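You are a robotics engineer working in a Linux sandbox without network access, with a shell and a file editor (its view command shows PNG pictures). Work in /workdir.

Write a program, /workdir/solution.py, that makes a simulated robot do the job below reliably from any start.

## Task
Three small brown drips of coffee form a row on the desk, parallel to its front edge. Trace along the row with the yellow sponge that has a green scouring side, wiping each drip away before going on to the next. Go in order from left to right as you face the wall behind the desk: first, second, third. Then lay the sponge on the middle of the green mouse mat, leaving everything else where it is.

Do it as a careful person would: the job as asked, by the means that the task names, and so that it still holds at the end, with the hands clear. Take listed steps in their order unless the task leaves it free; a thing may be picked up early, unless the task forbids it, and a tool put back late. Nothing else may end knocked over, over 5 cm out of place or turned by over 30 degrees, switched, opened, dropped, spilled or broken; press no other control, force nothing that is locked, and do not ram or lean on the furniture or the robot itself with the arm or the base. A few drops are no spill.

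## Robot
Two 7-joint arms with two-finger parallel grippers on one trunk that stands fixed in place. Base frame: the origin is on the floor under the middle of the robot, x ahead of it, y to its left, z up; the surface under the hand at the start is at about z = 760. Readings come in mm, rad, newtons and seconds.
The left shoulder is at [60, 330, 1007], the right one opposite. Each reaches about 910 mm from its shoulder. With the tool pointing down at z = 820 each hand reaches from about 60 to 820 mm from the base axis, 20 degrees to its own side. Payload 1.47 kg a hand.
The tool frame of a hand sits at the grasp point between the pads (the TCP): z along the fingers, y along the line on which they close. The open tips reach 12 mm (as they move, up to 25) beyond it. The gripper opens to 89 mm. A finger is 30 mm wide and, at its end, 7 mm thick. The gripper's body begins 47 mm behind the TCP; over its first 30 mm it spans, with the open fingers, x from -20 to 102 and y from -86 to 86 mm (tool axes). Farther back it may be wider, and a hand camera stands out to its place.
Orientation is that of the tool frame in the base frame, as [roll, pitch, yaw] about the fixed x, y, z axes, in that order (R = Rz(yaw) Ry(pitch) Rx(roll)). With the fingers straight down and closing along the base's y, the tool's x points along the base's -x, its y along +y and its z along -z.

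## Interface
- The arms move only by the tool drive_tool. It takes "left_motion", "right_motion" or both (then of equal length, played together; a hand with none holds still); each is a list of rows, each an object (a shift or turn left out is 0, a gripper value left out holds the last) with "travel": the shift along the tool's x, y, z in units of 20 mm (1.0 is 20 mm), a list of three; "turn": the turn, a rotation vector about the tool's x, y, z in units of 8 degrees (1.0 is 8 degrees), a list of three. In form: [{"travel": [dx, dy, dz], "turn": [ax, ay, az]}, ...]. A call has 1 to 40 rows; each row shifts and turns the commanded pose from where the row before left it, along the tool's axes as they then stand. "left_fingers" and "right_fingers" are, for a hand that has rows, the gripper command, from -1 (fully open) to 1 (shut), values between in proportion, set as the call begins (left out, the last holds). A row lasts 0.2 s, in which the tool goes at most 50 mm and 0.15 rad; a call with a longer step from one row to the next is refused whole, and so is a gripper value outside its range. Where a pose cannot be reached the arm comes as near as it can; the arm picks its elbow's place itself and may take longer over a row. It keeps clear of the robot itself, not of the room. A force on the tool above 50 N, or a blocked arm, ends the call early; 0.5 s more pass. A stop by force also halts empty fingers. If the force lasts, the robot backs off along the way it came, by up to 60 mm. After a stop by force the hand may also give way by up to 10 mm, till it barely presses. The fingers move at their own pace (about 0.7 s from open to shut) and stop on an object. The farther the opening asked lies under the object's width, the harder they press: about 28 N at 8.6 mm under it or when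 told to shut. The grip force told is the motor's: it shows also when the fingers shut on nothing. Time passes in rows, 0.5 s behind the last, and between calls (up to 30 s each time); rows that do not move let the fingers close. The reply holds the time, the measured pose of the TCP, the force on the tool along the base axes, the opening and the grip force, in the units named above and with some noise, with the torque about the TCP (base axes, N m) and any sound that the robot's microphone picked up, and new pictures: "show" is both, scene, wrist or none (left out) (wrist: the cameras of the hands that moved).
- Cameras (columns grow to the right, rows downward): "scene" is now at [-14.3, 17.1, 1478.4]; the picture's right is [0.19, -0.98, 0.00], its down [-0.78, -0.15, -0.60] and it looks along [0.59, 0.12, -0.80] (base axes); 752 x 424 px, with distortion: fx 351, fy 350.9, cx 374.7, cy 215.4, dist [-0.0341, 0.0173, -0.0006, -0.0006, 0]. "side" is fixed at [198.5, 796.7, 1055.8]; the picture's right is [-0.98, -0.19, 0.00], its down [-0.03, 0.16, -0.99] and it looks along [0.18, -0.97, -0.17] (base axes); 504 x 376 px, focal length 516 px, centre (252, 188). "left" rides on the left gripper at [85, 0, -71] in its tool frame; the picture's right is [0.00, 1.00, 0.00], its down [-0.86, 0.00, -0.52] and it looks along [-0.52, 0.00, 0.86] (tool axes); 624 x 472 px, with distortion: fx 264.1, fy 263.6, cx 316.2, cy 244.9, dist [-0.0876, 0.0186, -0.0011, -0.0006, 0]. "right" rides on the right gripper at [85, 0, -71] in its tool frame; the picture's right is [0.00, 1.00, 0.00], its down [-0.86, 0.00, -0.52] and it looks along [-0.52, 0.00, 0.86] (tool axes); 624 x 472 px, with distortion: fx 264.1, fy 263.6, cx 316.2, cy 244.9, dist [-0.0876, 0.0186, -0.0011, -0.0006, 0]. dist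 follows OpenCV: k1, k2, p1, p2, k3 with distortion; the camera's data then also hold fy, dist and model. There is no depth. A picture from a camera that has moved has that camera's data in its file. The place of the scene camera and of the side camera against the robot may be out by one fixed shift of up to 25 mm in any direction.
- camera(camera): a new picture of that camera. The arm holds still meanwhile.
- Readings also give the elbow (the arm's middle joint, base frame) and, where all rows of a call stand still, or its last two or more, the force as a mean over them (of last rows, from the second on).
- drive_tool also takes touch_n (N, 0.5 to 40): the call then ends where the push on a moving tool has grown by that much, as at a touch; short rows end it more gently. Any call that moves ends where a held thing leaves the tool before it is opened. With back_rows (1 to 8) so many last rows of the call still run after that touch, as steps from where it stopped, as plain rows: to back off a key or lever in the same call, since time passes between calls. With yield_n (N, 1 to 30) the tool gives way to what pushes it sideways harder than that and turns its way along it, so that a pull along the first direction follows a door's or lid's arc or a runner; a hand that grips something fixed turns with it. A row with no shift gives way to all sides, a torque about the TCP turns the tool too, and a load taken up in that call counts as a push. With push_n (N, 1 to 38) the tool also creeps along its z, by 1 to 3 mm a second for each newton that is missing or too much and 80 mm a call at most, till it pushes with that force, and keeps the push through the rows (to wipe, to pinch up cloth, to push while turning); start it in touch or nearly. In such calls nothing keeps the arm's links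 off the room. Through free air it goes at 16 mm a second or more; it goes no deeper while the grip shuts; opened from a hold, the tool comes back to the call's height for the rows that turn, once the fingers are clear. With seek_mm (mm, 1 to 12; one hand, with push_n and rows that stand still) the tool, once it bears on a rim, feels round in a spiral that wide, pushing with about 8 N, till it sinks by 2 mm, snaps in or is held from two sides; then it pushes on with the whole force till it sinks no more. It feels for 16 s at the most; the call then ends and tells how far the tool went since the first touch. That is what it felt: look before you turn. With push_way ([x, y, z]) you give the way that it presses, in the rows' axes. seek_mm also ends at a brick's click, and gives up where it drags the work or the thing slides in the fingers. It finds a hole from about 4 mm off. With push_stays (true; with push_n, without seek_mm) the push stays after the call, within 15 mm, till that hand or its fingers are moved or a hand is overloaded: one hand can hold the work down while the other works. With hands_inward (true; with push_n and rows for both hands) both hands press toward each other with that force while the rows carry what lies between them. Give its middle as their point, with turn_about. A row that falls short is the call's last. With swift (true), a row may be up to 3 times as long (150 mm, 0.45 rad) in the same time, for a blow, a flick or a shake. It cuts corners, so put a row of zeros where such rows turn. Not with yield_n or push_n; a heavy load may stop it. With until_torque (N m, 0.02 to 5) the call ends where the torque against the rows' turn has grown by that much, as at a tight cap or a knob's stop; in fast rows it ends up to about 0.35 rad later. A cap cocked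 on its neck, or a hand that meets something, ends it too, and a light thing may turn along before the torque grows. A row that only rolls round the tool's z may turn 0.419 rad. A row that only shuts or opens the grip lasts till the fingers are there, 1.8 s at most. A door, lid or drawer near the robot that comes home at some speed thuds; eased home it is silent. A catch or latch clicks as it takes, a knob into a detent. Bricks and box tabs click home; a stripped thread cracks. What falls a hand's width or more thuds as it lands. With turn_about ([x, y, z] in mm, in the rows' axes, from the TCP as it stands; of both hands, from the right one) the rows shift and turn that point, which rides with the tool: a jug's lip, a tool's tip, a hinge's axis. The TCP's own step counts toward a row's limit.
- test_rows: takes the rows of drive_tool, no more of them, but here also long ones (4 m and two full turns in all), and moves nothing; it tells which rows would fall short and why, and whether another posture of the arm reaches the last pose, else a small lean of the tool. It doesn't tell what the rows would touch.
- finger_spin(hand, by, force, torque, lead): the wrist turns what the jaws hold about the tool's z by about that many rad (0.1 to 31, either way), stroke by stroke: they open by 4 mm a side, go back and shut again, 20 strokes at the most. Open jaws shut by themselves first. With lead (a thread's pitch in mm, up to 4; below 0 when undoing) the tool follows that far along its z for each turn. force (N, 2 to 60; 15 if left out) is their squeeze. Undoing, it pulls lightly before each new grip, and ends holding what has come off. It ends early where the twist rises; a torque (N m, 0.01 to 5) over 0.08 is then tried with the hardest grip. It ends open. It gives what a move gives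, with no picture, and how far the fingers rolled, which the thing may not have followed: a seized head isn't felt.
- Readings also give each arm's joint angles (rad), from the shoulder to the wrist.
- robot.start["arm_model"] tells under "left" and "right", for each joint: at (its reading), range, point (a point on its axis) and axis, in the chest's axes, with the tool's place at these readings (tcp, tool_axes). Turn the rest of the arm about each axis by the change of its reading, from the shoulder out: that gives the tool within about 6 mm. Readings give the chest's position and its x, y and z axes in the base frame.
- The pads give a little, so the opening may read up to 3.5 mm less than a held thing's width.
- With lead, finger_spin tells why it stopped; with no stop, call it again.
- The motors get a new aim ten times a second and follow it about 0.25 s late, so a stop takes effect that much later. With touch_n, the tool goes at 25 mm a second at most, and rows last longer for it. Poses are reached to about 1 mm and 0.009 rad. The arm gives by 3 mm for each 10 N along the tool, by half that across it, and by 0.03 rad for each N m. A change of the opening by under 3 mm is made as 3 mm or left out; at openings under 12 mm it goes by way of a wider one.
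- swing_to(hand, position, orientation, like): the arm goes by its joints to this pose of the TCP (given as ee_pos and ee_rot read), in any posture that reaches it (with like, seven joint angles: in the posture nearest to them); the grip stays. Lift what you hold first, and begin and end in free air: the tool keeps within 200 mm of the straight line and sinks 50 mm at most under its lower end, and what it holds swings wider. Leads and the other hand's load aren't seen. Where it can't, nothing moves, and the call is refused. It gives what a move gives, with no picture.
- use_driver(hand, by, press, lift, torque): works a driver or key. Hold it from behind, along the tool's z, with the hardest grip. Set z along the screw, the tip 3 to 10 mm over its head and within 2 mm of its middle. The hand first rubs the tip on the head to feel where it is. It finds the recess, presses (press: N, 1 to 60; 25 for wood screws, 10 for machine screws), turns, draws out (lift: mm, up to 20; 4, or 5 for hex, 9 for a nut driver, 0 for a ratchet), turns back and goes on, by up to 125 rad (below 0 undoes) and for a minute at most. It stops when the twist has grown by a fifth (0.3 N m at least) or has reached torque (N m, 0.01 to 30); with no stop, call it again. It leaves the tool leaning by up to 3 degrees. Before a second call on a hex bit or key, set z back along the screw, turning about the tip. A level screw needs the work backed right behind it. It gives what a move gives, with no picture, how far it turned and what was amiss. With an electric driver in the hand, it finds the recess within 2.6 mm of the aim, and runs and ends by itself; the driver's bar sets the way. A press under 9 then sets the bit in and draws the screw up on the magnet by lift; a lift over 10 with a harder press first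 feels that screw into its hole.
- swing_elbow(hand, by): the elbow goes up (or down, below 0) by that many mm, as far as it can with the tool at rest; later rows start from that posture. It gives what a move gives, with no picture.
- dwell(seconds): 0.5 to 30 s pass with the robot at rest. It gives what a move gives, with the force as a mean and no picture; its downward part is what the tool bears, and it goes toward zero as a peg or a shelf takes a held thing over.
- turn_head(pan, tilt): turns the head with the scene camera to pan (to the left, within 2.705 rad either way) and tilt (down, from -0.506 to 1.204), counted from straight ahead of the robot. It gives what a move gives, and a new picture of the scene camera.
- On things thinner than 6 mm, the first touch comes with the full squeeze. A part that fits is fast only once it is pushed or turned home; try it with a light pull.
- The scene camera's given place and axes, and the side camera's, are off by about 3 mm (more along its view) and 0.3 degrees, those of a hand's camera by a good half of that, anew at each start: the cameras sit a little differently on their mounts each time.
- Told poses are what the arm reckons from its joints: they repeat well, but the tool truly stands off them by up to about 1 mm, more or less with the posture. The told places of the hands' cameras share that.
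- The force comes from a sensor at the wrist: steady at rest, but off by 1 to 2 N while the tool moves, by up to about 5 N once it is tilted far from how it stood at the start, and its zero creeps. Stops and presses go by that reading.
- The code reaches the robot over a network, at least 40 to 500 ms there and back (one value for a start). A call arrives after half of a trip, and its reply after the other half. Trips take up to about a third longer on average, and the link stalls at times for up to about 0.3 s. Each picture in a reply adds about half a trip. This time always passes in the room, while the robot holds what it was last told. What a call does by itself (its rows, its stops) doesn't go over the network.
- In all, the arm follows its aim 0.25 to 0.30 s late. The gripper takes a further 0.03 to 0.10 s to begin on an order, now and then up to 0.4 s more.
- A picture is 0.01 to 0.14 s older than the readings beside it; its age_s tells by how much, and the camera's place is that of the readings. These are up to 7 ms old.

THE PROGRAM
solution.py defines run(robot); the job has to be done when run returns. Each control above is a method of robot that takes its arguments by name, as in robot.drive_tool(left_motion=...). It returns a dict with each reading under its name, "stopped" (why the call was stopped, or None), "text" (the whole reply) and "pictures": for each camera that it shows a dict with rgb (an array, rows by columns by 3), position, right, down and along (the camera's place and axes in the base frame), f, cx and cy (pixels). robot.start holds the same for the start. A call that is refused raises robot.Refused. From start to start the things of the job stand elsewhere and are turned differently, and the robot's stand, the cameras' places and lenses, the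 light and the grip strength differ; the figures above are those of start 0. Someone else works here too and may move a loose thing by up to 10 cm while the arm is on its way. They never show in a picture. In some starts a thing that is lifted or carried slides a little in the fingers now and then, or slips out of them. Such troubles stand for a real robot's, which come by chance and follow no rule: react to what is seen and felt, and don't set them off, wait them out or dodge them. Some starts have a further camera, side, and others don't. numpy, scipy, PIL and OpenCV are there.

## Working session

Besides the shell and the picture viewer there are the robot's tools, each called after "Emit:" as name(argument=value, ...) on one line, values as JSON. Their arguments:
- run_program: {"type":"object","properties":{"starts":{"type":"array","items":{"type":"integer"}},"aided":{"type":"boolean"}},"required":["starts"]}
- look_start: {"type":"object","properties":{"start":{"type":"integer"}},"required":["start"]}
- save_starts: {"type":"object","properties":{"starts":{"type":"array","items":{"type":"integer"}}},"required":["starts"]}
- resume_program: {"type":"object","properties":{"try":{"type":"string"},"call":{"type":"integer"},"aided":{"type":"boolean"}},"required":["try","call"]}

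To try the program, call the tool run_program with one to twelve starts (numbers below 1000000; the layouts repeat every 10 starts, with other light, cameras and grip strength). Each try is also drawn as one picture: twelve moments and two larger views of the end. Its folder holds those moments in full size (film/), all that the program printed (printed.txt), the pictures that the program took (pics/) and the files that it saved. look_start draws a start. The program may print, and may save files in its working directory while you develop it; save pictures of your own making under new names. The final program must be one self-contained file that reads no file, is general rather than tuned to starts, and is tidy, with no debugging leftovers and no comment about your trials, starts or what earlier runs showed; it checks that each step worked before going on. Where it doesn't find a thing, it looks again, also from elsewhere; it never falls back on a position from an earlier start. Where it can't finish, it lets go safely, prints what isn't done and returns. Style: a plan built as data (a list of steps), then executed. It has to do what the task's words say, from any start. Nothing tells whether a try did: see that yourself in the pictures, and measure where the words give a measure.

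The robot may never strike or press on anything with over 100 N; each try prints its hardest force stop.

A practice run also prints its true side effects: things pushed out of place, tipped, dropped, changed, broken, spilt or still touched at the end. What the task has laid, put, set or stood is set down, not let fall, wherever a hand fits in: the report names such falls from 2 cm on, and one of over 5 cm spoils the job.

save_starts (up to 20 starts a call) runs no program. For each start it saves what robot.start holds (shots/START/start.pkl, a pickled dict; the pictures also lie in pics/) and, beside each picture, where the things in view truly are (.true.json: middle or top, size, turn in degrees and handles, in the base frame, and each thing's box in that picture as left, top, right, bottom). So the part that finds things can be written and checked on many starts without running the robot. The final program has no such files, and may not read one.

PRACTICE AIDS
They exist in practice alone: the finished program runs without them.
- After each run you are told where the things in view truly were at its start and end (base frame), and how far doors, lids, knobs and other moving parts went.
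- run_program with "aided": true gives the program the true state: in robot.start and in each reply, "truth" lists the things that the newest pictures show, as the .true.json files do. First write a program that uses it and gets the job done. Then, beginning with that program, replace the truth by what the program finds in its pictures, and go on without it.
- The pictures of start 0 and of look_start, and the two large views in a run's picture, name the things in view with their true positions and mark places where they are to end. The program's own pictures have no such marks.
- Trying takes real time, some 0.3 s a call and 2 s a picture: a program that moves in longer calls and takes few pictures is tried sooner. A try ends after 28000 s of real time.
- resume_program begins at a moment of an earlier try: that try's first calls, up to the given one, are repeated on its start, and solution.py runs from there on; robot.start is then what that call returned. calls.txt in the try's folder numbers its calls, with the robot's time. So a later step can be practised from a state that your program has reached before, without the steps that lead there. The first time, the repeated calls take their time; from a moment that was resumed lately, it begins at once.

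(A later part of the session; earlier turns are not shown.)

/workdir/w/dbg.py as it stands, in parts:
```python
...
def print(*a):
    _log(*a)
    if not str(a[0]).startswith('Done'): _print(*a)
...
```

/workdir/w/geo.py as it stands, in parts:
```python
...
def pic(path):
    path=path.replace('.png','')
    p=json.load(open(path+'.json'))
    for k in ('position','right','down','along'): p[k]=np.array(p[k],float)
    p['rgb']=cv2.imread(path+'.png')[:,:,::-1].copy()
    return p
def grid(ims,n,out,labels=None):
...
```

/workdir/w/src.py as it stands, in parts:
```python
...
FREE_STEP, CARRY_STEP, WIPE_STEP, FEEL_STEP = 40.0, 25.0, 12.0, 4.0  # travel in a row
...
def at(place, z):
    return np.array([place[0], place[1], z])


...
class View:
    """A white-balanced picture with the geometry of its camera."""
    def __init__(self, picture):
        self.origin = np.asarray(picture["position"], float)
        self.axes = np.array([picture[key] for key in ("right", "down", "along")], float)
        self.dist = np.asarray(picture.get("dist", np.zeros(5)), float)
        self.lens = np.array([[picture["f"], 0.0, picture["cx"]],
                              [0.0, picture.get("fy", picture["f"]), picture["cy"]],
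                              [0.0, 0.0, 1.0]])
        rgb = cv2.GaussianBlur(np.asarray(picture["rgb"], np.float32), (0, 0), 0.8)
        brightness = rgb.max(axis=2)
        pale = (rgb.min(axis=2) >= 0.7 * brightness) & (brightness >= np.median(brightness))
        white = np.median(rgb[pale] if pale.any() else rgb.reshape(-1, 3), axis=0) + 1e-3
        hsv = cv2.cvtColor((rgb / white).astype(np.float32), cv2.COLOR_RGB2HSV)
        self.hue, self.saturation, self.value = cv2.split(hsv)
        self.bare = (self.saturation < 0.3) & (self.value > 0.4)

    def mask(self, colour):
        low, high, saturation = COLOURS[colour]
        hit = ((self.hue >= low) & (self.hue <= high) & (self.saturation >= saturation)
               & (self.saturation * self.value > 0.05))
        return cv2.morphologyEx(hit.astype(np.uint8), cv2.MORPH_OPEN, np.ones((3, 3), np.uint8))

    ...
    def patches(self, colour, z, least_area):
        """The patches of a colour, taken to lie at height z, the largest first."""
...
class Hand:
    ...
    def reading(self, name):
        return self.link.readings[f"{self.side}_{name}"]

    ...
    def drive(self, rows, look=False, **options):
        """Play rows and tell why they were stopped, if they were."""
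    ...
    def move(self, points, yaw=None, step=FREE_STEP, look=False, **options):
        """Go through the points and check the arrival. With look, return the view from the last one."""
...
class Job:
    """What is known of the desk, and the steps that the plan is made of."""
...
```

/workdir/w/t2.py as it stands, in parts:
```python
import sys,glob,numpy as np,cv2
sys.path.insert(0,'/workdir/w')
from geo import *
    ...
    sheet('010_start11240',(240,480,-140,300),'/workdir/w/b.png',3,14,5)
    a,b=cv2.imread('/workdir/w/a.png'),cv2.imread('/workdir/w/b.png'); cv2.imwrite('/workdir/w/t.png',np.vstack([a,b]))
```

Emit:
run_program(starts=[0,26,28,7,9], aided=true)

```text
start 0: the program ran to its end; ended at 190 s after 86 calls; force stops 0; side effects: none; picture: runs/013_start0/film.png
truly, at the start (base frame, mm): sponge middle [333.0, -250.0, 776.0]; green mouse mat top [695.0, -110.0, 762.0], turned -90.0 degrees; silver bow hair clip middle [521.0, 183.0, 767.0], turned -33.0 degrees; cream spotted bow hair clip middle [513.0, 208.0, 772.0], turned -2.0 degrees; cream spotted bow hair clip jaw middle [510.0, 203.0, 767.0], turned to -0.0 degrees (shut 0.0, open 24.0); silver bow hair clip jaw middle [518.0, 184.0, 761.0], turned to -0.0 degrees (shut 0.0, open 24.0); pink flat hair clip jaw middle [582.0, 181.0, 772.0], turned to -0.0 degrees (shut 0.0, open 26.0); pink flat hair clip middle [575.0, 182.0, 766.0], turned 171.0 degrees; pink bear hair clip middle [541.0, 232.0, 768.0], turned -89.0 degrees; long pale pink hair clip middle [562.0, 212.0, 766.0], turned 1.0 degrees; blue flat hair clip jaw middle [581.0, 173.0, 765.0], turned to -0.0 degrees (shut 0.0, open 26.0); blue flat hair clip middle [573.0, 171.0, 761.0], turned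 -167.0 degrees; lilac flower hair clip middle [591.0, 211.0, 773.0], turned 12.0 degrees; long pale pink hair clip jaw middle [561.0, 212.0, 761.0], turned to -0.0 degrees (shut 0.0, open 24.0); white plush rabbit middle [565.0, 38.0, 777.0]; lilac flower hair clip jaw middle [590.0, 211.0, 767.0], turned to -0.0 degrees (shut 0.0, open 24.0)
truly, at the end (base frame, mm): sponge middle [706.0, -104.0, 778.0]; green mouse mat top [695.0, -110.0, 762.0], turned -90.0 degrees; blue butterfly claw hair clip jaw middle [536.0, 522.0, 781.0], turned to -0.0 degrees (shut 0.0, open 52.0); pen pot middle [550.0, -640.0, 809.0], turned -90.0 degrees; blue butterfly claw hair clip middle [536.0, 522.0, 767.0], turned -115.0 degrees; black claw hair clip jaw middle [548.0, 444.0, 774.0], turned to -0.0 degrees (shut 0.0, open 52.0); black claw hair clip middle [546.0, 444.0, 765.0], turned -70.0 degrees; blue gift box lid middle [560.0, -378.0, 804.0], turned -82.0 degrees; blue bow hair clip middle [524.0, 373.0, 767.0], turned -32.0 degrees; blue bow hair clip jaw middle [525.0, 375.0, 761.0], turned to -0.0 degrees (shut 0.0, open 24.0); spray bottle middle [520.0, -860.0, 895.0], turned 110.0 degrees; brown gift box middle [560.0, -378.0, 785.0], turned -82.0 degrees; clear shell hair clip middle [621.0, 506.0, 767.0], turned -98.0 degrees; beige bow hair clip middle [620.0, 464.0, 768.0], turned -104.0 degrees
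truly, parts that move: cream spotted bow hair clip jaw turns from 0 (shut) to 24 (open) degrees: -0 at the start, -0 to -0 on the way, -0 at the end; silver bow hair clip jaw turns from 0 (shut) to 24 (open) degrees: -0 at the start, -0 to -0 on the way, -0 at the end; pink flat hair clip jaw turns from 0 (shut) to 26 (open) degrees: -0 at the start, -0 to -0 on the way, -0 at the end; blue flat hair clip jaw turns from 0 (shut) to 26 (open) degrees: -0 at the start, -0 to -0 on the way, -0 at the end; long pale pink hair clip jaw turns from 0 (shut) to 24 (open) degrees: -0 at the start, -0 to -0 on the way, -0 at the end; lilac flower hair clip jaw turns from 0 (shut) to 24 (open) degrees: -0 at the start, -0 to -0 on the way, -0 at the end; blue bow hair clip jaw turns from 0 (shut) to 24 (open) degrees: -0 at the start, -0 to -0 on the way, -0 at the end; black flat hair clip jaw turns from 0 (shut) to 26 (open) degrees: -0 at the start, -0 to -0 on the way, -0 at the end
layout 0 faults {'drop_mat', 'drop_row'}
FAULT drop_row
Trouble at 'wipe the first drip away': the right hand was stopped: (faked) the held thing left the tool
FAULT drop_mat
Trouble at 'lay the sponge on the middle of the mouse mat': the right hand was stopped: (faked) the held thing left the tool
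Trouble at 'lay the sponge on the middle of the mouse mat': could not line the fingers up with the sponge

start 26: the program ran to its end; ended at 100 s after 41 calls; force stops 0; side effects: none; picture: runs/013_start26/film.png
truly, at the start (base frame, mm): sponge middle [291.0, -344.0, 776.0]; green mouse mat top [695.0, -110.0, 762.0], turned -90.0 degrees; cotton bud tub lid middle [658.0, -300.0, 845.0], turned -155.0 degrees; blue gift box lid middle [560.0, -378.0, 804.0], turned -82.0 degrees; cotton bud tub middle [658.0, -300.0, 804.0], turned -155.0 degrees; red sweet tin lid middle [758.0, -290.0, 849.0], turned -145.0 degrees; brown gift box middle [560.0, -378.0, 785.0], turned -82.0 degrees; cream spotted bow hair clip middle [513.0, 208.0, 772.0], turned -2.0 degrees; red sweet tin middle [758.0, -290.0, 806.0], turned -145.0 degrees; silver bow hair clip middle [521.0, 183.0, 767.0], turned -33.0 degrees; cream spotted bow hair clip jaw middle [510.0, 203.0, 767.0], turned to -0.0 degrees (shut 0.0, open 24.0); stapler arm middle [705.0, -427.0, 801.0], turned to -0.0 degrees (shut 0.0, open 9.0); pink bear hair clip middle [541.0, 232.0, 768.0], turned -89.0 degrees; stapler middle [705.0, -428.0, 776.0], turned 80.0 degrees; long pale pink hair clip middle [562.0, 212.0, 766.0], turned 1.0 degrees; pink flat hair clip jaw middle [582.0, 181.0, 772.0], turned to -0.0 degrees (shut 0.0, open 26.0)
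truly, at the end (base frame, mm): sponge middle [705.0, -104.0, 778.0]; green mouse mat top [695.0, -110.0, 762.0], turned -90.0 degrees; blue butterfly claw hair clip jaw middle [536.0, 522.0, 781.0], turned to -0.0 degrees (shut 0.0, open 52.0); pen pot middle [550.0, -640.0, 809.0], turned -90.0 degrees; blue butterfly claw hair clip middle [536.0, 522.0, 767.0], turned -115.0 degrees; black claw hair clip jaw middle [548.0, 444.0, 774.0], turned to -0.0 degrees (shut 0.0, open 52.0); black claw hair clip middle [546.0, 444.0, 765.0], turned -70.0 degrees; blue gift box lid middle [560.0, -378.0, 804.0], turned -82.0 degrees; blue bow hair clip middle [524.0, 373.0, 767.0], turned -32.0 degrees; spray bottle middle [520.0, -860.0, 895.0], turned 110.0 degrees; brown gift box middle [560.0, -378.0, 785.0], turned -82.0 degrees; clear shell hair clip middle [621.0, 506.0, 767.0], turned -98.0 degrees; beige bow hair clip middle [620.0, 464.0, 768.0], turned -104.0 degrees
truly, parts that move: cream spotted bow hair clip jaw turns from 0 (shut) to 24 (open) degrees: -0 at the start, -0 to -0 on the way, -0 at the end; stapler arm turns from 0 (shut) to 9 (open) degrees: -0 at the start, -0 to -0 on the way, -0 at the end; pink flat hair clip jaw turns from 0 (shut) to 26 (open) degrees: -0 at the start, -0 to -0 on the way, -0 at the end; long pale pink hair clip jaw turns from 0 (shut) to 24 (open) degrees: -0 at the start, -0 to -0 on the way, -0 at the end; blue flat hair clip jaw turns from 0 (shut) to 26 (open) degrees: -0 at the start, -0 to -0 on the way, -0 at the end; lilac flower hair clip jaw turns from 0 (shut) to 24 (open) degrees: -0 at the start, -0 to -0 on the way, -0 at the end; black flat hair clip jaw turns from 0 (shut) to 26 (open) degrees: -0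 at the start, -0 to -0 on the way, -0 at the end; yellow bow hair clip jaw turns from 0 (shut) to 24 (open) degrees: -0 at the start, -0 to -0 on the way, -0 at the end
layout 6 faults set()

start 28: the program ran to its end; ended at 115 s after 45 calls; force stops 0; side effects: none; picture: runs/013_start28/film.png
truly, at the start (base frame, mm): sponge middle [390.0, -91.0, 776.0]; green mouse mat top [695.0, -10.0, 762.0], turned -90.0 degrees; cream spotted bow hair clip middle [513.0, 308.0, 772.0], turned -2.0 degrees; pink bear hair clip middle [541.0, 332.0, 768.0], turned -89.0 degrees; cream spotted bow hair clip jaw middle [510.0, 303.0, 767.0], turned to -0.0 degrees (shut 0.0, open 24.0); silver bow hair clip middle [521.0, 283.0, 767.0], turned -33.0 degrees; black flat hair clip jaw middle [584.0, 356.0, 776.0], turned to -0.0 degrees (shut 0.0, open 26.0); blue bow hair clip middle [524.0, 473.0, 767.0], turned -32.0 degrees; long pale pink hair clip middle [562.0, 312.0, 766.0], turned 1.0 degrees; silver bow hair clip jaw middle [518.0, 284.0, 761.0], turned to -0.0 degrees (shut 0.0, open 24.0); blue star hair clip middle [577.0, 339.0, 767.0], turned -99.0 degrees; black flat hair clip middle [590.0, 352.0, 771.0], turned -38.0 degrees; long pale pink hair clip jaw middle [561.0, 312.0, 761.0], turned to -0.0 degrees (shut 0.0, open 24.0); blue star hair clip jaw middle [576.0, 339.0, 761.0], turned to -0.0 degrees (shut 0.0, open 24.0); yellow bow hair clip jaw middle [583.0, 441.0, 770.0], turned to -0.0 degrees (shut 0.0, open 24.0); lilac flower hair clip middle [591.0, 311.0, 773.0], turned 12.0 degrees
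truly, at the end (base frame, mm): sponge middle [705.0, -4.0, 778.0]; green mouse mat top [695.0, -10.0, 762.0], turned -90.0 degrees; spray bottle trigger middle [532.0, -795.0, 985.0], turned to -0.0 degrees (shut 0.0, open 20.0); spray bottle middle [520.0, -760.0, 895.0], turned 110.0 degrees; pen pot middle [550.0, -540.0, 809.0], turned -90.0 degrees; blue butterfly claw hair clip jaw middle [536.0, 622.0, 781.0], turned to -0.0 degrees (shut 0.0, open 52.0); blue bow hair clip middle [524.0, 473.0, 767.0], turned -32.0 degrees; black claw hair clip jaw middle [548.0, 544.0, 774.0], turned to -0.0 degrees (shut 0.0, open 52.0); blue butterfly claw hair clip middle [536.0, 622.0, 767.0], turned -115.0 degrees; black claw hair clip middle [546.0, 544.0, 765.0], turned -70.0 degrees; yellow bow hair clip middle [583.0, 442.0, 764.0], turned -24.0 degrees; desk fan vanes middle [717.0, -670.0, 1025.0], turned to 0.0 degrees (shut 0.0, open 180.0); beige bow hair clip middle [620.0, 564.0, 768.0], turned -104.0 degrees; clear shell hair clip middle [621.0, 606.0, 767.0], turned -98.0 degrees; cream spotted bow hair clip middle [513.0, 308.0, 772.0], turned -2.0 degrees; pink bear hair clip middle [541.0, 332.0, 768.0], turned -89.0 degrees
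truly, parts that move: cream spotted bow hair clip jaw turns from 0 (shut) to 24 (open) degrees: -0 at the start, -0 to -0 on the way, -0 at the end; black flat hair clip jaw turns from 0 (shut) to 26 (open) degrees: -0 at the start, -0 to -0 on the way, -0 at the end; silver bow hair clip jaw turns from 0 (shut) to 24 (open) degrees: -0 at the start, -0 to -0 on the way, -0 at the end; long pale pink hair clip jaw turns from 0 (shut) to 24 (open) degrees: -0 at the start, -0 to -0 on the way, -0 at the end; blue star hair clip jaw turns from 0 (shut) to 24 (open) degrees: -0 at the start, -0 to -0 on the way, -0 at the end; yellow bow hair clip jaw turns from 0 (shut) to 24 (open) degrees: -0 at the start, -0 to -0 on the way, -0 at the end; pink flat hair clip jaw turns from 0 (shut) to 26 (open) degrees: -0 at the start, -0 to -0 on the way, -0 at the end; blue flat hair clip jaw turns from 0 (shut) to 26 (open) degrees: -0 at the start, -0 to -0 on the way, -0 at the end
layout 8 faults set()

start 7: the program ran to its end; ended at 383 s after 164 calls; force stops 0; side effects: sponge was dropped, not set down; sponge was let fall 5 cm into its place; picture: runs/013_start7/film.png
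truly, at the start (base frame, mm): sponge middle [407.0, -192.0, 776.0]; green mouse mat top [745.0, -60.0, 762.0], turned -90.0 degrees; cream spotted bow hair clip middle [563.0, 258.0, 772.0], turned -2.0 degrees; cream spotted bow hair clip jaw middle [560.0, 253.0, 767.0], turned to -0.0 degrees (shut 0.0, open 24.0); silver bow hair clip middle [571.0, 233.0, 767.0], turned -33.0 degrees; silver bow hair clip jaw middle [568.0, 234.0, 761.0], turned to -0.0 degrees (shut 0.0, open 24.0); pink bear hair clip middle [591.0, 282.0, 768.0], turned -89.0 degrees; long pale pink hair clip middle [612.0, 262.0, 766.0], turned 1.0 degrees; long pale pink hair clip jaw middle [611.0, 262.0, 761.0], turned to -0.0 degrees (shut 0.0, open 24.0); black flat hair clip jaw middle [634.0, 306.0, 776.0], turned to -0.0 degrees (shut 0.0, open 26.0); blue star hair clip middle [627.0, 289.0, 767.0], turned -99.0 degrees; pink flat hair clip jaw middle [632.0, 231.0, 772.0], turned to -0.0 degrees (shut 0.0, open 26.0); pink flat hair clip middle [625.0, 232.0, 766.0], turned 171.0 degrees; lilac flower hair clip middle [641.0, 261.0, 773.0], turned 12.0 degrees; blue star hair clip jaw middle [626.0, 289.0, 761.0], turned to -0.0 degrees (shut 0.0, open 24.0); black flat hair clip middle [640.0, 302.0, 771.0], turned -38.0 degrees
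truly, at the end (base frame, mm): sponge middle [708.0, -22.0, 795.0]; green mouse mat top [745.0, -60.0, 762.0], turned -90.0 degrees; pen pot middle [600.0, -590.0, 809.0], turned -90.0 degrees; blue butterfly claw hair clip jaw middle [586.0, 572.0, 781.0], turned to -0.0 degrees (shut 0.0, open 52.0); blue butterfly claw hair clip middle [586.0, 572.0, 767.0], turned -115.0 degrees; black claw hair clip jaw middle [598.0, 494.0, 774.0], turned to -0.0 degrees (shut 0.0, open 52.0); spray bottle middle [570.0, -810.0, 895.0], turned 110.0 degrees; blue bow hair clip middle [574.0, 423.0, 767.0], turned -32.0 degrees; black claw hair clip middle [596.0, 494.0, 765.0], turned -70.0 degrees
truly, parts that move: cream spotted bow hair clip jaw turns from 0 (shut) to 24 (open) degrees: -0 at the start, -0 to -0 on the way, -0 at the end; silver bow hair clip jaw turns from 0 (shut) to 24 (open) degrees: -0 at the start, -0 to -0 on the way, -0 at the end; long pale pink hair clip jaw turns from 0 (shut) to 24 (open) degrees: -0 at the start, -0 to -0 on the way, -0 at the end; black flat hair clip jaw turns from 0 (shut) to 26 (open) degrees: -0 at the start, -0 to -0 on the way, -0 at the end; pink flat hair clip jaw turns from 0 (shut) to 26 (open) degrees: -0 at the start, -0 to -0 on the way, -0 at the end; blue star hair clip jaw turns from 0 (shut) to 24 (open) degrees: -0 at the start, -0 to -0 on the way, -0 at the end; blue bow hair clip jaw turns from 0 (shut) to 24 (open) degrees: -0 at the start, -0 to -0 on the way, -0 at the end; blue butterfly claw hair clip jaw turns from 0 (shut) to 52 (open) degrees: -0 at the start, -0 to -0 on the way, -0 at the end
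layout 7 faults {'lean'}
FAULT lean
Trouble at 'lay the sponge on the middle of the mouse mat': the sponge lies 29 mm from the middle of the mat
Trouble at 'lay the sponge on the middle of the mouse mat': the sponge lies 30 mm from the middle of the mat
Trouble at 'lay the sponge on the middle of the mouse mat': the sponge lies 36 mm from the middle of the mat
Trouble at 'lay the sponge on the middle of the mouse mat': cannot see the sponge
Trouble at 'lay the sponge on the middle of the mouse mat': cannot see the sponge
Trouble at 'lay the sponge on the middle of the mouse mat': cannot see the sponge
Not done: lay the sponge on the middle of the mouse mat; move the hands clear

start 9: the program ran to its end; ended at 109 s after 52 calls; force stops 0; side effects: none; picture: runs/013_start9/film.png
truly, at the start (base frame, mm): sponge middle [236.0, -51.0, 776.0]; green mouse mat top [695.0, -60.0, 762.0], turned -90.0 degrees; cream spotted bow hair clip middle [513.0, 258.0, 772.0], turned -2.0 degrees; cream spotted bow hair clip jaw middle [510.0, 253.0, 767.0], turned to -0.0 degrees (shut 0.0, open 24.0); silver bow hair clip middle [521.0, 233.0, 767.0], turned -33.0 degrees; silver bow hair clip jaw middle [518.0, 234.0, 761.0], turned to -0.0 degrees (shut 0.0, open 24.0); pink bear hair clip middle [541.0, 282.0, 768.0], turned -89.0 degrees; long pale pink hair clip middle [562.0, 262.0, 766.0], turned 1.0 degrees; long pale pink hair clip jaw middle [561.0, 262.0, 761.0], turned to -0.0 degrees (shut 0.0, open 24.0); black flat hair clip jaw middle [584.0, 306.0, 776.0], turned to -0.0 degrees (shut 0.0, open 26.0); pink flat hair clip jaw middle [582.0, 231.0, 772.0], turned to -0.0 degrees (shut 0.0, open 26.0); pink flat hair clip middle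 [575.0, 232.0, 766.0], turned 171.0 degrees; blue star hair clip middle [577.0, 289.0, 767.0], turned -99.0 degrees; lilac flower hair clip middle [591.0, 261.0, 773.0], turned 12.0 degrees; blue flat hair clip middle [573.0, 221.0, 761.0], turned -167.0 degrees; blue flat hair clip jaw middle [581.0, 223.0, 765.0], turned to -0.0 degrees (shut 0.0, open 26.0)
truly, at the end (base frame, mm): sponge middle [705.0, -55.0, 778.0]; green mouse mat top [695.0, -60.0, 762.0], turned -90.0 degrees; pen pot middle [550.0, -590.0, 809.0], turned -90.0 degrees; blue butterfly claw hair clip jaw middle [536.0, 572.0, 781.0], turned to -0.0 degrees (shut 0.0, open 52.0); blue butterfly claw hair clip middle [536.0, 572.0, 767.0], turned -115.0 degrees; black claw hair clip jaw middle [548.0, 494.0, 774.0], turned to -0.0 degrees (shut 0.0, open 52.0); spray bottle middle [520.0, -810.0, 895.0], turned 110.0 degrees; black claw hair clip middle [546.0, 494.0, 765.0], turned -70.0 degrees; blue bow hair clip middle [524.0, 423.0, 767.0], turned -32.0 degrees; blue gift box lid middle [560.0, -328.0, 804.0], turned -82.0 degrees; clear shell hair clip middle [621.0, 556.0, 767.0], turned -98.0 degrees; beige bow hair clip middle [620.0, 514.0, 768.0], turned -104.0 degrees; yellow bow hair clip jaw middle [583.0, 391.0, 770.0], turned to -0.0 degrees (shut 0.0, open 24.0); yellow bow hair clip middle [583.0, 392.0, 764.0], turned -24.0 degrees; desk fan vanes middle [717.0, -720.0, 1025.0], turned to 0.0 degrees (shut 0.0, open 180.0); brown gift box middle [560.0, -328.0, 785.0], turned -82.0 degrees
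truly, parts that move: cream spotted bow hair clip jaw turns from 0 (shut) to 24 (open) degrees: -0 at the start, -0 to -0 on the way, -0 at the end; silver bow hair clip jaw turns from 0 (shut) to 24 (open) degrees: -0 at the start, -0 to -0 on the way, -0 at the end; long pale pink hair clip jaw turns from 0 (shut) to 24 (open) degrees: -0 at the start, -0 to -0 on the way, -0 at the end; black flat hair clip jaw turns from 0 (shut) to 26 (open) degrees: -0 at the start, -0 to -0 on the way, -0 at the end; pink flat hair clip jaw turns from 0 (shut) to 26 (open) degrees: -0 at the start, -0 to -0 on the way, -0 at the end; blue flat hair clip jaw turns from 0 (shut) to 26 (open) degrees: -0 at the start, -0 to -0 on the way, -0 at the end; blue butterfly claw hair clip jaw turns from 0 (shut) to 52 (open) degrees: -0 at the start, -0 to -0 on the way, -0 at the end; black claw hair clip jaw turns from 0 (shut) to 52 (open) degrees: -0 at the start, -0 to -0 on the way, -0 at the end
layout 9 faults {'drop_row'}
FAULT drop_row
Trouble at 'wipe the first drip away': the right hand was stopped: (faked) the held thing left the tool
```

```bash
cd /workdir && sed -n '/FAULT drop_mat/,/could not line/p' runs/013_start0/log.txt | grep -v find_mat | sed 's/ F=.* j=/ j=/; s/{.*}//' | cut -c1-170 | head -32; echo ......; sed -n '/FAULT lean/,/cannot see/p' runs/013_start7/log.txt | sed "s/ j=.*//; s/'show': 'wrist'/show/" | cut -c1-150 | head -50
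```

```text
FAULT drop_mat
  [97.6] drive r n=9  p=[530.6, -72.5, 817.4] r=[3.14, -0.004, 3.11] j=[0.22, 0.43, 0.3, 1.95, -0.17, 0.79, -2.5] 
  [99.5] drive r n=4  p=[530.5, -72.4, 817.6] r=[3.14, -0.002, 3.11] j=[0.22, 0.43, 0.3, 1.95, -0.17, 0.79, -2.49] 
  [101.3] drive r n=4  p=[530.5, -72.4, 817.6] r=[3.14, -0.002, 3.11] j=[0.22, 0.43, 0.3, 1.95, -0.17, 0.79, -2.49] 
Trouble at 'lay the sponge on the middle of the mouse mat': the right hand was stopped: (faked) the held thing left the tool
  [103.1] drive r n=4  p=[530.5, -72.4, 817.6] r=[3.14, -0.002, 3.11] j=[0.22, 0.43, 0.3, 1.95, -0.17, 0.78, -2.49] 
  [104.9] drive r n=4  p=[530.5, -72.4, 817.6] r=[3.14, -0.002, 3.11] j=[0.22, 0.43, 0.3, 1.95, -0.17, 0.78, -2.49] 
  [106.1] drive r n=2  p=[530.5, -71.7, 837.6] r=[3.14, -0.002, 3.11] j=[0.22, 0.39, 0.31, 1.94, -0.15, 0.83, -2.5] 
  [107.9] drive r n=5  p=[530.3, -72.1, 932.5] r=[3.14, 0.005, 3.11] j=[0.19, 0.26, 0.34, 1.83, -0.1, 1.06, -2.54] 
  [109.9] drive r n=6  p=[652.5, -106.7, 1029.2] r=[-3.136, -0.003, 3.14] j=[0.2, 0.63, 0.29, 1.0, -0.18, 1.54, -2.7] 
  [111.8] drive r n=5  p=[530.9, -72.7, 932.1] r=[-3.142, 0.0, 3.112] j=[0.18, 0.26, 0.36, 1.83, -0.1, 1.07, -2.54] 
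      find_sponge [530.3 -72.8] yaw -1.9 92x63
  [113.6] drive r n=4  p=[530.3, -72.5, 837.0] r=[-3.142, -0.002, 3.112] j=[0.23, 0.39, 0.29, 1.94, -0.15, 0.83, -2.51] 
      find_sponge [529.  -72.4] yaw -2.1 92x62
  [116.6] drive r n=6  p=[529.2, -72.1, 791.9] r=[3.142, 0.007, 3.103] j=[0.25, 0.47, 0.27, 1.97, -0.19, 0.72, -2.47] 
      find_sponge None
  [119.0] drive r n=7  p=[529.4, -71.8, 932.9] r=[3.142, -0.002, 3.103] j=[0.2, 0.26, 0.34, 1.83, -0.1, 1.07, -2.53] 
  [120.6] drive r n=4  p=[461.5, -72.4, 1029.2] r=[3.138, -0.002, 3.136] j=[0.2, -0.01, 0.37, 1.87, 0.01, 1.28, -2.57] 
      find_sponge [529.5 -73.5] yaw -2.2 91x62
  [122.4] drive r n=4  p=[529.9, -74.2, 931.8] r=[-3.136, 0.0, 3.11] j=[0.19, 0.26, 0.34, 1.83, -0.1, 1.07, -2.54] 
      find_sponge [530.5 -72.5] yaw -1.8 92x62
  [124.2] drive r n=4  p=[530.3, -72.6, 837.7] r=[3.138, 0.0, 3.11] j=[0.2, 0.39, 0.32, 1.94, -0.16, 0.83, -2.5] 
      find_sponge [529.3 -72.3] yaw -1.9 92x62
  [127.2] drive r n=6  p=[529.4, -72.5, 791.9] r=[3.138, 0.002, 3.11] j=[0.22, 0.48, 0.3, 1.97, -0.21, 0.72, -2.47] 
      find_sponge None
  [129.6] drive r n=7  p=[529.9, -71.1, 932.2] r=[-3.136, 0.002, 3.11] j=[0.18, 0.27, 0.36, 1.83, -0.11, 1.07, -2.53] 
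  [131.1] drive r n=4  p=[461.8, -73.0, 1029.9] r=[3.142, 0.0, 3.14] j=[0.17, -0.01, 0.4, 1.87, 0.0, 1.28, -2.57] 
      find_sponge [529.2 -73.6] yaw -2.3 91x62
  [132.9] drive r n=4  p=[529.3, -73.6, 932.0] r=[-3.14, -0.004, 3.103] j=[0.17, 0.26, 0.37, 1.83, -0.11, 1.07, -2.53] 
      find_sponge [530.2 -72.9] yaw -2.1 91x63
  [134.7] drive r n=4  p=[530.1, -72.2, 837.0] r=[3.136, 0.002, 3.103] j=[0.23, 0.39, 0.3, 1.94, -0.15, 0.82, -2.5] 
      find_sponge [529.4 -72.2] yaw -2.1 92x62
......
FAULT lean
  [79.8] drive r n=3 {} p=[378.8, 32.9, 817.8] r=[3.136, -0.002, -3.133] F=[0.1, 0.3, -0.1] w=45.6 g=6.3
  [83.5] drive r n=14 {show} p=[690.9, -55.0, 824.2] r=[3.092, 0.103, 3.094] F=[0.4, 0.1, -0.1] w=45.6 g=6.4
      find_mat front [673.3 -52.6] yaw -2.9 252x156 inset 62
  [85.2] drive r n=4 {} p=[740.1, -60.6, 833.2] r=[3.02, 0.255, 3.081] F=[0.5, 0.2, 0.1] w=45.6 g=6.5
  [88.0] drive r n=12 {'touch_n': 2.0} p=[741.0, -60.5, 803.2] r=[3.019, 0.262, 3.065] F=[0.5, 0.3, 1.2] w=45.6 g=7.0
  [89.8] drive r n=5 {'push_n': 3.0} p=[741.3, -60.4, 801.1] r=[3.019, 0.262, 3.063] F=[0.9, 0.3, 2.0] w=45.6 g=7.0
  [91.6] drive r n=4 {'right_fingers': -0.44} p=[741.0, -60.4, 800.6] r=[3.019, 0.262, 3.065] F=[0.5, 0.1, 0.3] w=63.9 g=0.2
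  [93.6] drive r n=4 {'right_fingers': -1.0} p=[741.0, -60.4, 800.6] r=[3.019, 0.262, 3.065] F=[0.5, 0.1, 0.2] w=88.7 g=0.1
  [95.0] drive r n=3 {} p=[740.9, -60.7, 837.5] r=[3.012, 0.26, 3.044] F=[0.3, 0.2, -0.1] w=88.7 g=0.1
  [96.8] drive r n=5 {} p=[740.7, -60.4, 931.8] r=[2.969, 0.323, 3.016] F=[0.6, 0.3, 0.6] w=88.7 g=0.1
  [98.3] drive r n=4 {show} p=[683.2, -56.5, 1030.1] r=[3.028, 0.256, 3.128] F=[0.3, 0.2, 0.3] w=88.7 g=0.1
      find_mat front [674.  -53.9] yaw -2.6 247x188 inset 70
  [99.7] drive r n=2 {show} p=[683.7, -56.5, 1029.4] r=[3.028, 0.254, 3.128] F=[0.2, 0.0, 0.5] w=88.7 g=0.0
      find_sponge [757.1 -29.2] yaw 28.2 94x66
Trouble at 'lay the sponge on the middle of the mouse mat': the sponge lies 29 mm from the middle of the mat
  [101.1] drive r n=2 {show} p=[699.6, -58.2, 1030.9] r=[3.004, 0.311, 3.12] F=[0.5, 0.4, 0.3] w=88.7 g=0.0
      find_mat front [674.3 -54. ] yaw -2.4 247x188 inset 70
  [107.3] drive r n=26 {show} p=[758.3, -29.3, 932.1] r=[3.109, -0.433, 0.503] F=[0.3, 0.8, 0.5] w=88.7 g=0.0
      find_sponge [759.5 -23.7] yaw 28.1 96x66
  [109.1] drive r n=4 {show} p=[759.0, -23.6, 835.8] r=[3.096, -0.431, 0.501] F=[-0.2, 0.5, 0.2] w=88.7 g=0.1
      find_sponge [758.4 -24.1] yaw 27.7 97x66
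  [112.0] drive r n=6 {show, 'touch_n': 4.0} p=[759.0, -23.8, 792.9] r=[3.11, -0.428, 0.487] F=[0.2, 0.5, 0.5] w=88.7 g=0.0
      find_sponge [758.3 -24.9] yaw 28.3 98x68
  [114.2] drive r n=4 {'right_fingers': 0.01} p=[759.4, -24.0, 795.8] r=[3.11, -0.431, 0.487] F=[0.2, 0.1, 3.0] w=46.5 g=7.3
  [115.4] drive r n=2 {} p=[758.6, -23.8, 815.9] r=[3.11, -0.429, 0.496] F=[0.2, 0.4, 0.2] w=45.9 g=6.5
  [121.2] drive r n=25 {show} p=[691.0, -54.8, 823.8] r=[3.093, 0.098, 3.098] F=[0.1, 0.0, 0.0] w=45.9 g=6.3
      find_mat front [672.6 -52.7] yaw -2.9 251x154 inset 59
  [122.8] drive r n=3 {} p=[739.3, -61.5, 833.3] r=[3.027, 0.26, 3.086] F=[-0.2, 0.6, 0.3] w=45.9 g=6.4
  [125.0] drive r n=12 {'touch_n': 2.0} p=[739.9, -61.0, 814.8] r=[3.018, 0.253, 3.066] F=[0.4, 0.2, 2.0] w=45.9 g=6.1
  [126.8] drive r n=5 {'push_n': 3.0} p=[740.4, -60.7, 813.5] r=[3.018, 0.253, 3.066] F=[0.6, 0.2, 2.3] w=45.9 g=6.2
  [128.6] drive r n=4 {'right_fingers': -0.44} p=[740.2, -60.9, 812.6] r=[3.018, 0.253, 3.066] F=[0.3, 0.4, 0.4] w=64.5 g=0.1
  [130.6] drive r n=4 {'right_fingers': -1.0} p=[740.2, -60.9, 812.5] r=[3.018, 0.253, 3.066] F=[0.3, 0.3, 0.4] w=88.7 g=0.0
  [131.9] drive r n=2 {} p=[739.7, -60.7, 837.8] r=[3.007, 0.26, 3.049] F=[0.0, 0.5, 0.0] w=88.7 g=0.1
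  [133.8] drive r n=5 {} p=[740.1, -61.0, 931.5] r=[2.983, 0.313, 3.023] F=[0.7, 0.2, 0.5] w=88.7 g=0.0
  [135.6] drive r n=4 {show} p=[682.2, -56.1, 1030.4] r=[3.023, 0.257, 3.122] F=[0.5, 0.3, 0.0] w=88.7 g=0.0
      find_mat front [673.7 -53.9] yaw -2.8 247x188 inset 70
  [137.0] drive r n=2 {show} p=[682.3, -56.1, 1030.3] r=[3.032, 0.257, 3.135] F=[0.5, 0.5, 0.2] w=88.7 g=0.1
      find_sponge [755.4 -28. ] yaw 17.6 95x65
Trouble at 'lay the sponge on the middle of the mouse mat': the sponge lies 30 mm from the middle of the mat
  [138.3] drive r n=2 {show} p=[700.0, -58.5, 1029.7] r=[3.009, 0.304, 3.12] F=[0.0, 0.2, 0.4] w=88.7 g=0.1
      find_mat front [674.4 -54.1] yaw -2.4 247x188 inset 71
  [144.7] drive r n=27 {show} p=[755.1, -26.9, 931.7] r=[-3.093, -0.428, 0.298] F=[0.4, 0.3, 0.5] w=88.7 g=0.1
      find_sponge [758.8 -23.4] yaw 19.1 96x66
  [146.7] drive r n=4 {show} p=[759.4, -23.4, 837.3] r=[-3.105, -0.431, 0.321] F=[0.0, 0.6, 0.3] w=88.7 g=0.0
      find_sponge [757.5 -23.9] yaw 18.6 97x66
  [149.7] drive r n=6 {show, 'touch_n': 4.0} p=[757.5, -24.0, 791.5] r=[-3.096, -0.435, 0.318] F=[0.1, 0.4, 0.5] w=88.7 g=0.1
      find_sponge [756.9 -23.9] yaw 18.9 99x68
  [151.8] drive r n=4 {'right_fingers': 0.01} p=[758.1, -23.5, 794.4] r=[-3.093, -0.433, 0.316] F=[0.2, 0.4, 3.5] w=45.6 g=7.7
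  [153.2] drive r n=2 {} p=[757.7, -23.9, 816.9] r=[-3.102, -0.431, 0.311] F=[0.4, 0.5, 0.2] w=45.3 g=6.5
```

View /workdir/runs/013_start7/film.png

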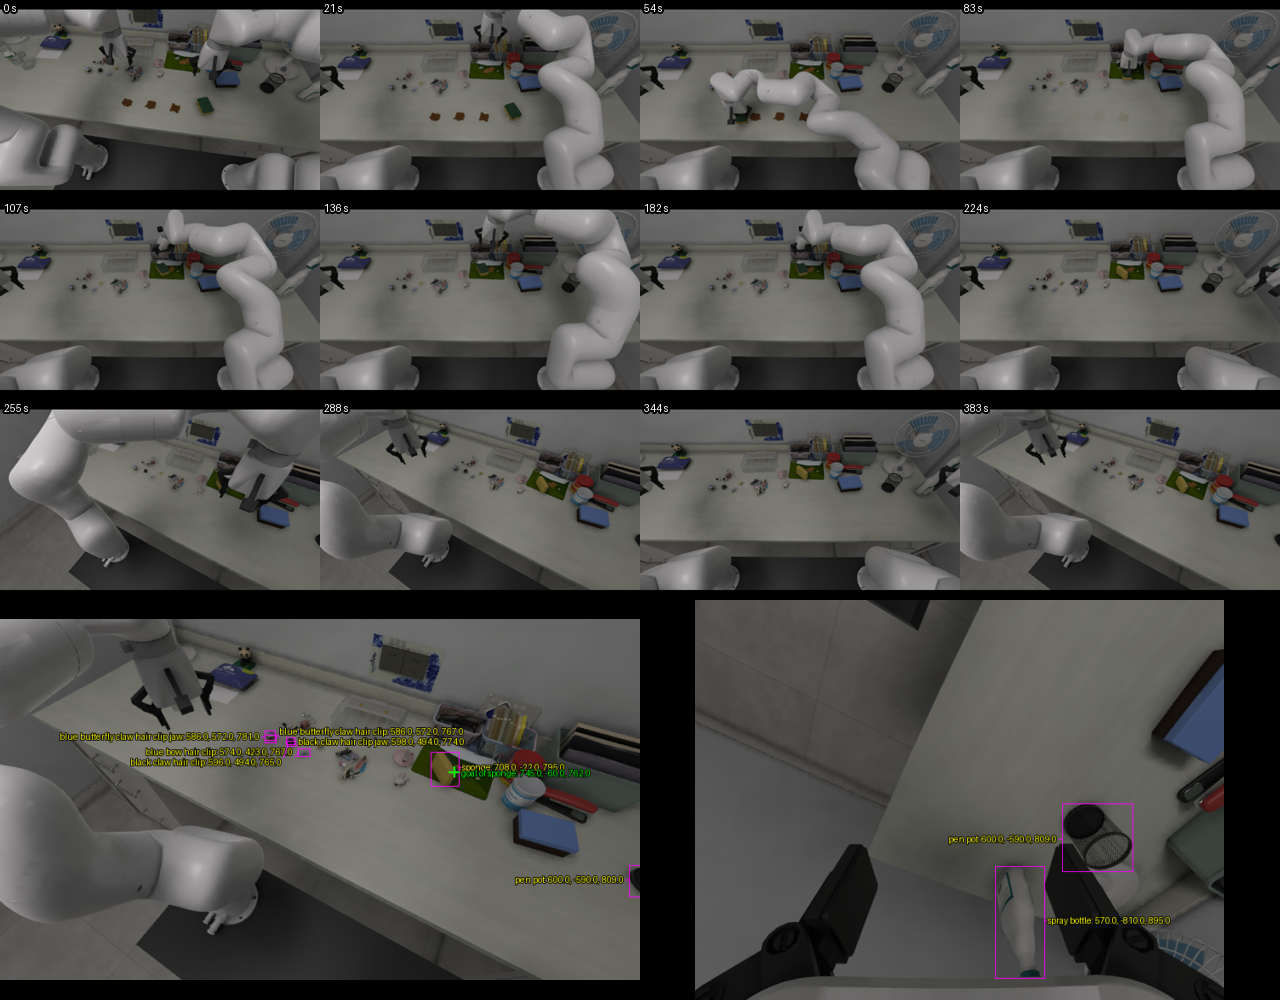

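```bash
cd /workdir && cat > w/t3.py <<'E'
import sys,glob,numpy as np,cv2
sys.path.insert(0,'/workdir/w')
from geo import *
import src
ims=[];lab=[]
for f in sorted(glob.glob('/workdir/runs/013_start0/pics/*_right.png')):
    p=pic(f)
    if abs(p['position'][0]-444)<15 and p['position'][2]<870:
        v=src.View(p); print(f[-13:],[(round(x.length),round(x.width),x.whole,round(x.area/x.length/x.width,2)) for x in v.patches('scourer',792,3000)])
        if not ims:
            im=p['rgb'].copy(); m=v.mask('scourer'); im[cv2.dilate(m,np.ones((3,3),np.uint8))>m]=(255,0,255); ims.append(im); lab.append('s0 '+f[-13:-4])
fs=[f for f in sorted(glob.glob('/workdir/runs/013_start7/pics/*_right.png'))]
k=[i for i,f in enumerate(fs) if abs(pic(f)['position'][2]-885)<25 and pic(f)['position'][0]>560][0]
for f in fs[k:k+2]+[fs[k+7]]: ims.append(pic(f)['rgb']); lab.append('s7 '+f[-13:-4])
grid(ims,2,'/workdir/w/t.png',lab)
E
python w/t3.py
```

```text
066_right.png [(92, 62, True, np.float64(0.72))]
073_right.png [(91, 62, True, np.float64(0.75))]
079_right.png [(92, 62, True, np.float64(0.73))]
085_right.png [(91, 62, True, np.float64(0.76))]
093_right.png [(83, 62, True, np.float64(0.78))]
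```

View /workdir/w/t.png

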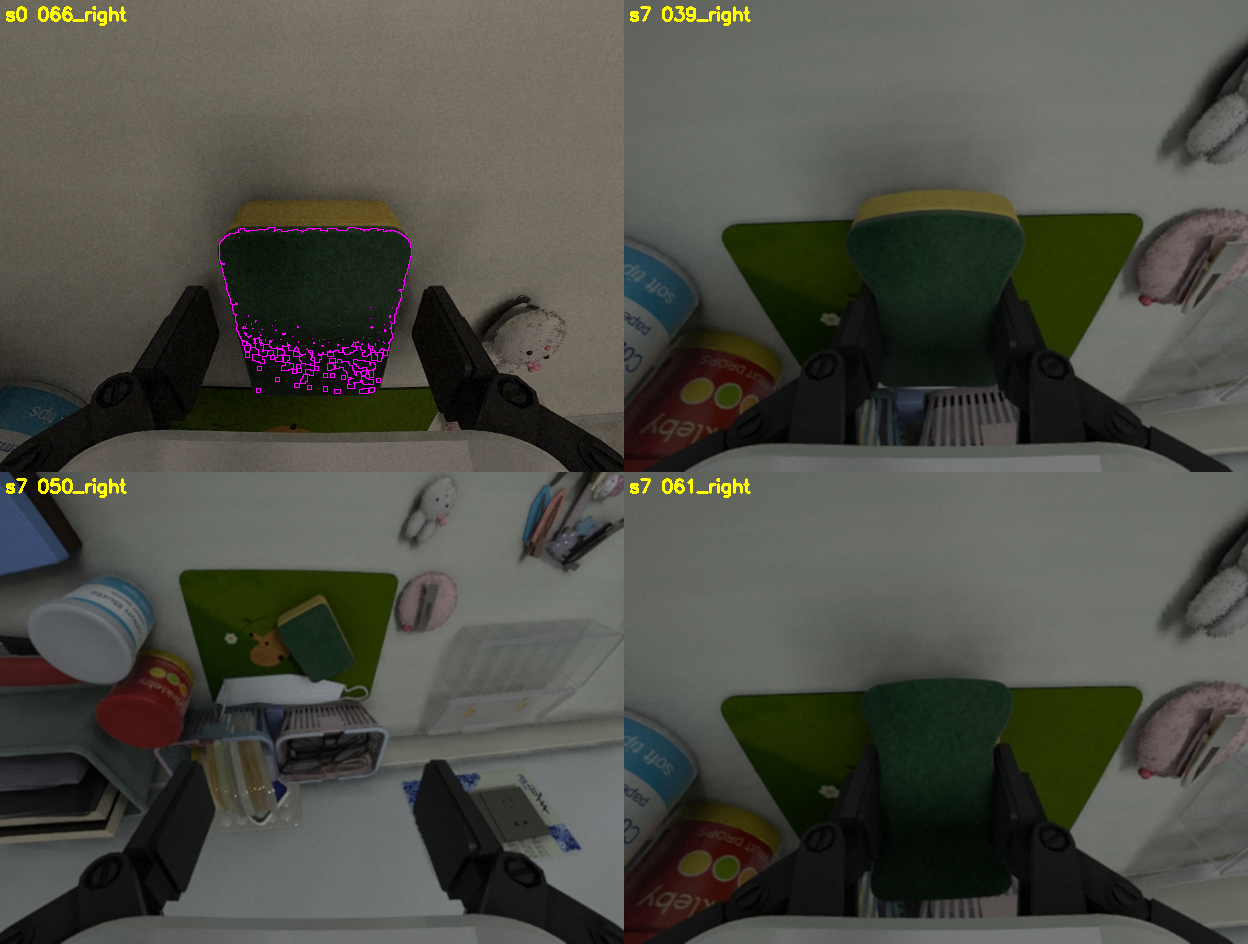

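```bash
cd /workdir && grep -n '^\(3[0-9]\|4[0-2]\) ' runs/013_start7/calls.txt | tr '\n' ';'; cat > w/p_rel.py <<'E'

def run(robot):
    global WRIST_RANGE
    WRIST_RANGE = (140.0, 590.0)
    job = Job(robot); h = job.hands[0]
    def show(n):
        r = job.link.readings
        t = [x for x in r.get('truth', []) if x['name'] == 'sponge']
        print(n, h.position, h.reading('gripper_width'), h.reading('grip_force'), h.reading('contact_force'), t and t[0]['centre'])
    h.drive([{}], look=True); show('now')
    for o in (64, 89):
        h.drive([{}] * 4, look=True, right_fingers=1 - 2 * o / 89); show(o)
    for z in (815, 837, 932):
        h.move([at(h.position, z)], step=CARRY_STEP, look=True); show(z)
E
cat w/src.py w/p_rel.py > solution.py
```

```text
30:30 85.2 s drive_tool;31:31 88.0 s drive_tool;32:32 89.8 s drive_tool;33:33 91.6 s drive_tool;34:34 93.6 s drive_tool;35:35 95.0 s drive_tool;36:36 96.8 s drive_tool;37:37 98.3 s drive_tool;38:38 99.7 s drive_tool;39:39 101.1 s drive_tool;40:40 107.3 s drive_tool;41:41 109.1 s drive_tool;42:42 112.0 s drive_tool;
```

Emit:
resume_program(try="runs/013_start7", call=32, aided=true)

```text
start 7: the program ran to its end; ended at 100 s after 6 calls; force stops 0; side effects: none; picture: runs/014_start7/film.png
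truly, at the start (base frame, mm): sponge middle [407.0, -192.0, 776.0]; green mouse mat top [745.0, -60.0, 762.0], turned -90.0 degrees; cream spotted bow hair clip middle [563.0, 258.0, 772.0], turned -2.0 degrees; cream spotted bow hair clip jaw middle [560.0, 253.0, 767.0], turned to -0.0 degrees (shut 0.0, open 24.0); silver bow hair clip middle [571.0, 233.0, 767.0], turned -33.0 degrees; silver bow hair clip jaw middle [568.0, 234.0, 761.0], turned to -0.0 degrees (shut 0.0, open 24.0); pink bear hair clip middle [591.0, 282.0, 768.0], turned -89.0 degrees; long pale pink hair clip middle [612.0, 262.0, 766.0], turned 1.0 degrees; long pale pink hair clip jaw middle [611.0, 262.0, 761.0], turned to -0.0 degrees (shut 0.0, open 24.0); black flat hair clip jaw middle [634.0, 306.0, 776.0], turned to -0.0 degrees (shut 0.0, open 26.0); blue star hair clip middle [627.0, 289.0, 767.0], turned -99.0 degrees; pink flat hair clip jaw middle [632.0, 231.0, 772.0], turned to -0.0 degrees (shut 0.0, open 26.0); pink flat hair clip middle [625.0, 232.0, 766.0], turned 171.0 degrees; lilac flower hair clip middle [641.0, 261.0, 773.0], turned 12.0 degrees; blue star hair clip jaw middle [626.0, 289.0, 761.0], turned to -0.0 degrees (shut 0.0, open 24.0); black flat hair clip middle [640.0, 302.0, 771.0], turned -38.0 degrees
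truly, at the end (base frame, mm): sponge middle [756.0, -20.0, 778.0]; green mouse mat top [745.0, -60.0, 762.0], turned -90.0 degrees; green mouse mat middle [776.0, -55.0, 761.0], turned -92.0 degrees; white face mask middle [849.0, -74.0, 763.0], its own corners [[825.0, -32.0, 762.0], [819.0, -154.0, 764.0], [871.0, -161.0, 763.0], [874.0, 13.0, 764.0]], 100% lying open; clear phone case middle [915.0, -115.0, 840.0], turned 0.0 degrees; pink basket right handle middle [924.0, -67.0, 842.0], turned to -0.0 degrees (shut 0.0, open 100.0); dark sunglasses middle [902.0, -7.0, 820.0], turned -90.0 degrees; black glasses middle [920.0, -15.0, 844.0], turned -89.0 degrees; yellowed phone case middle [914.0, -126.0, 837.0], turned 0.0 degrees; red sweet tin lid middle [808.0, -240.0, 849.0], turned -145.0 degrees; blue basket left handle middle [921.0, -113.0, 842.0], turned to -0.0 degrees (shut 0.0, open 100.0); mask ear loop middle [848.0, -165.0, 786.0]; cotton bud tub lid middle [708.0, -250.0, 845.0], turned -155.0 degrees; black glasses left arm middle [924.0, -25.0, 833.0], turned to -0.0 degrees (shut 0.0, open 88.0); amber phone case middle [914.0, -137.0, 838.0], turned 0.0 degrees; dark sunglasses right arm middle [908.0, -7.0, 813.0], turned to 0.0 degrees (shut 0.0, open 88.0)
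truly, parts that move: cream spotted bow hair clip jaw turns from 0 (shut) to 24 (open) degrees: -0 at the start, -0 to -0 on the way, -0 at the end; silver bow hair clip jaw turns from 0 (shut) to 24 (open) degrees: -0 at the start, -0 to -0 on the way, -0 at the end; long pale pink hair clip jaw turns from 0 (shut) to 24 (open) degrees: -0 at the start, -0 to -0 on the way, -0 at the end; black flat hair clip jaw turns from 0 (shut) to 26 (open) degrees: -0 at the start, -0 to -0 on the way, -0 at the end; pink flat hair clip jaw turns from 0 (shut) to 26 (open) degrees: -0 at the start, -0 to -0 on the way, -0 at the end; blue star hair clip jaw turns from 0 (shut) to 24 (open) degrees: -0 at the start, -0 to -0 on the way, -0 at the end; blue bow hair clip jaw turns from 0 (shut) to 24 (open) degrees: -0 at the start, -0 to -0 on the way, -0 at the end; blue butterfly claw hair clip jaw turns from 0 (shut) to 52 (open) degrees: -0 at the start, -0 to -0 on the way, -0 at the end
now [741.3 -60.5 801.2] 45.6 6.9 [0.9, 0.2, 2.0] [750.0, -58.0, 783.0]
64 [741.  -60.5 800.8] 63.9 0.8 [0.5, 0.0, 0.2] [751.0, -59.0, 779.0]
89 [741.  -60.5 800.7] 88.7 0.1 [0.5, 0.2, 0.1] [751.0, -46.0, 782.0]
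815 [741.5 -60.3 815.6] 88.7 0.1 [0.2, 0.3, 0.2] [753.0, -41.0, 790.0]
837 [740.5 -60.9 837. ] 88.7 0.1 [0.4, 0.2, 0.4] [756.0, -20.0, 778.0]
932 [740.7 -59.8 931.6] 88.7 0.0 [0.4, 0.4, 0.9] [756.0, -20.0, 778.0]
```

```bash
cd /workdir && python - <<'E'
import sys,glob; sys.path.insert(0,'w')
from geo import *
fs=sorted(glob.glob('runs/014_start7/pics/*_right.png'))[-6:]
print(fs)
grid([np.clip(pic(f)['rgb'][120:,100:540]*1.8,0,255).astype(np.uint8) for f in fs],3,'w/t.png',['held','open 64','open 89','z 815','z 837','z 932'])
E
```

```text
['runs/014_start7/pics/047_right.png', 'runs/014_start7/pics/048_right.png', 'runs/014_start7/pics/049_right.png', 'runs/014_start7/pics/051_right.png', 'runs/014_start7/pics/052_right.png', 'runs/014_start7/pics/053_right.png']
```

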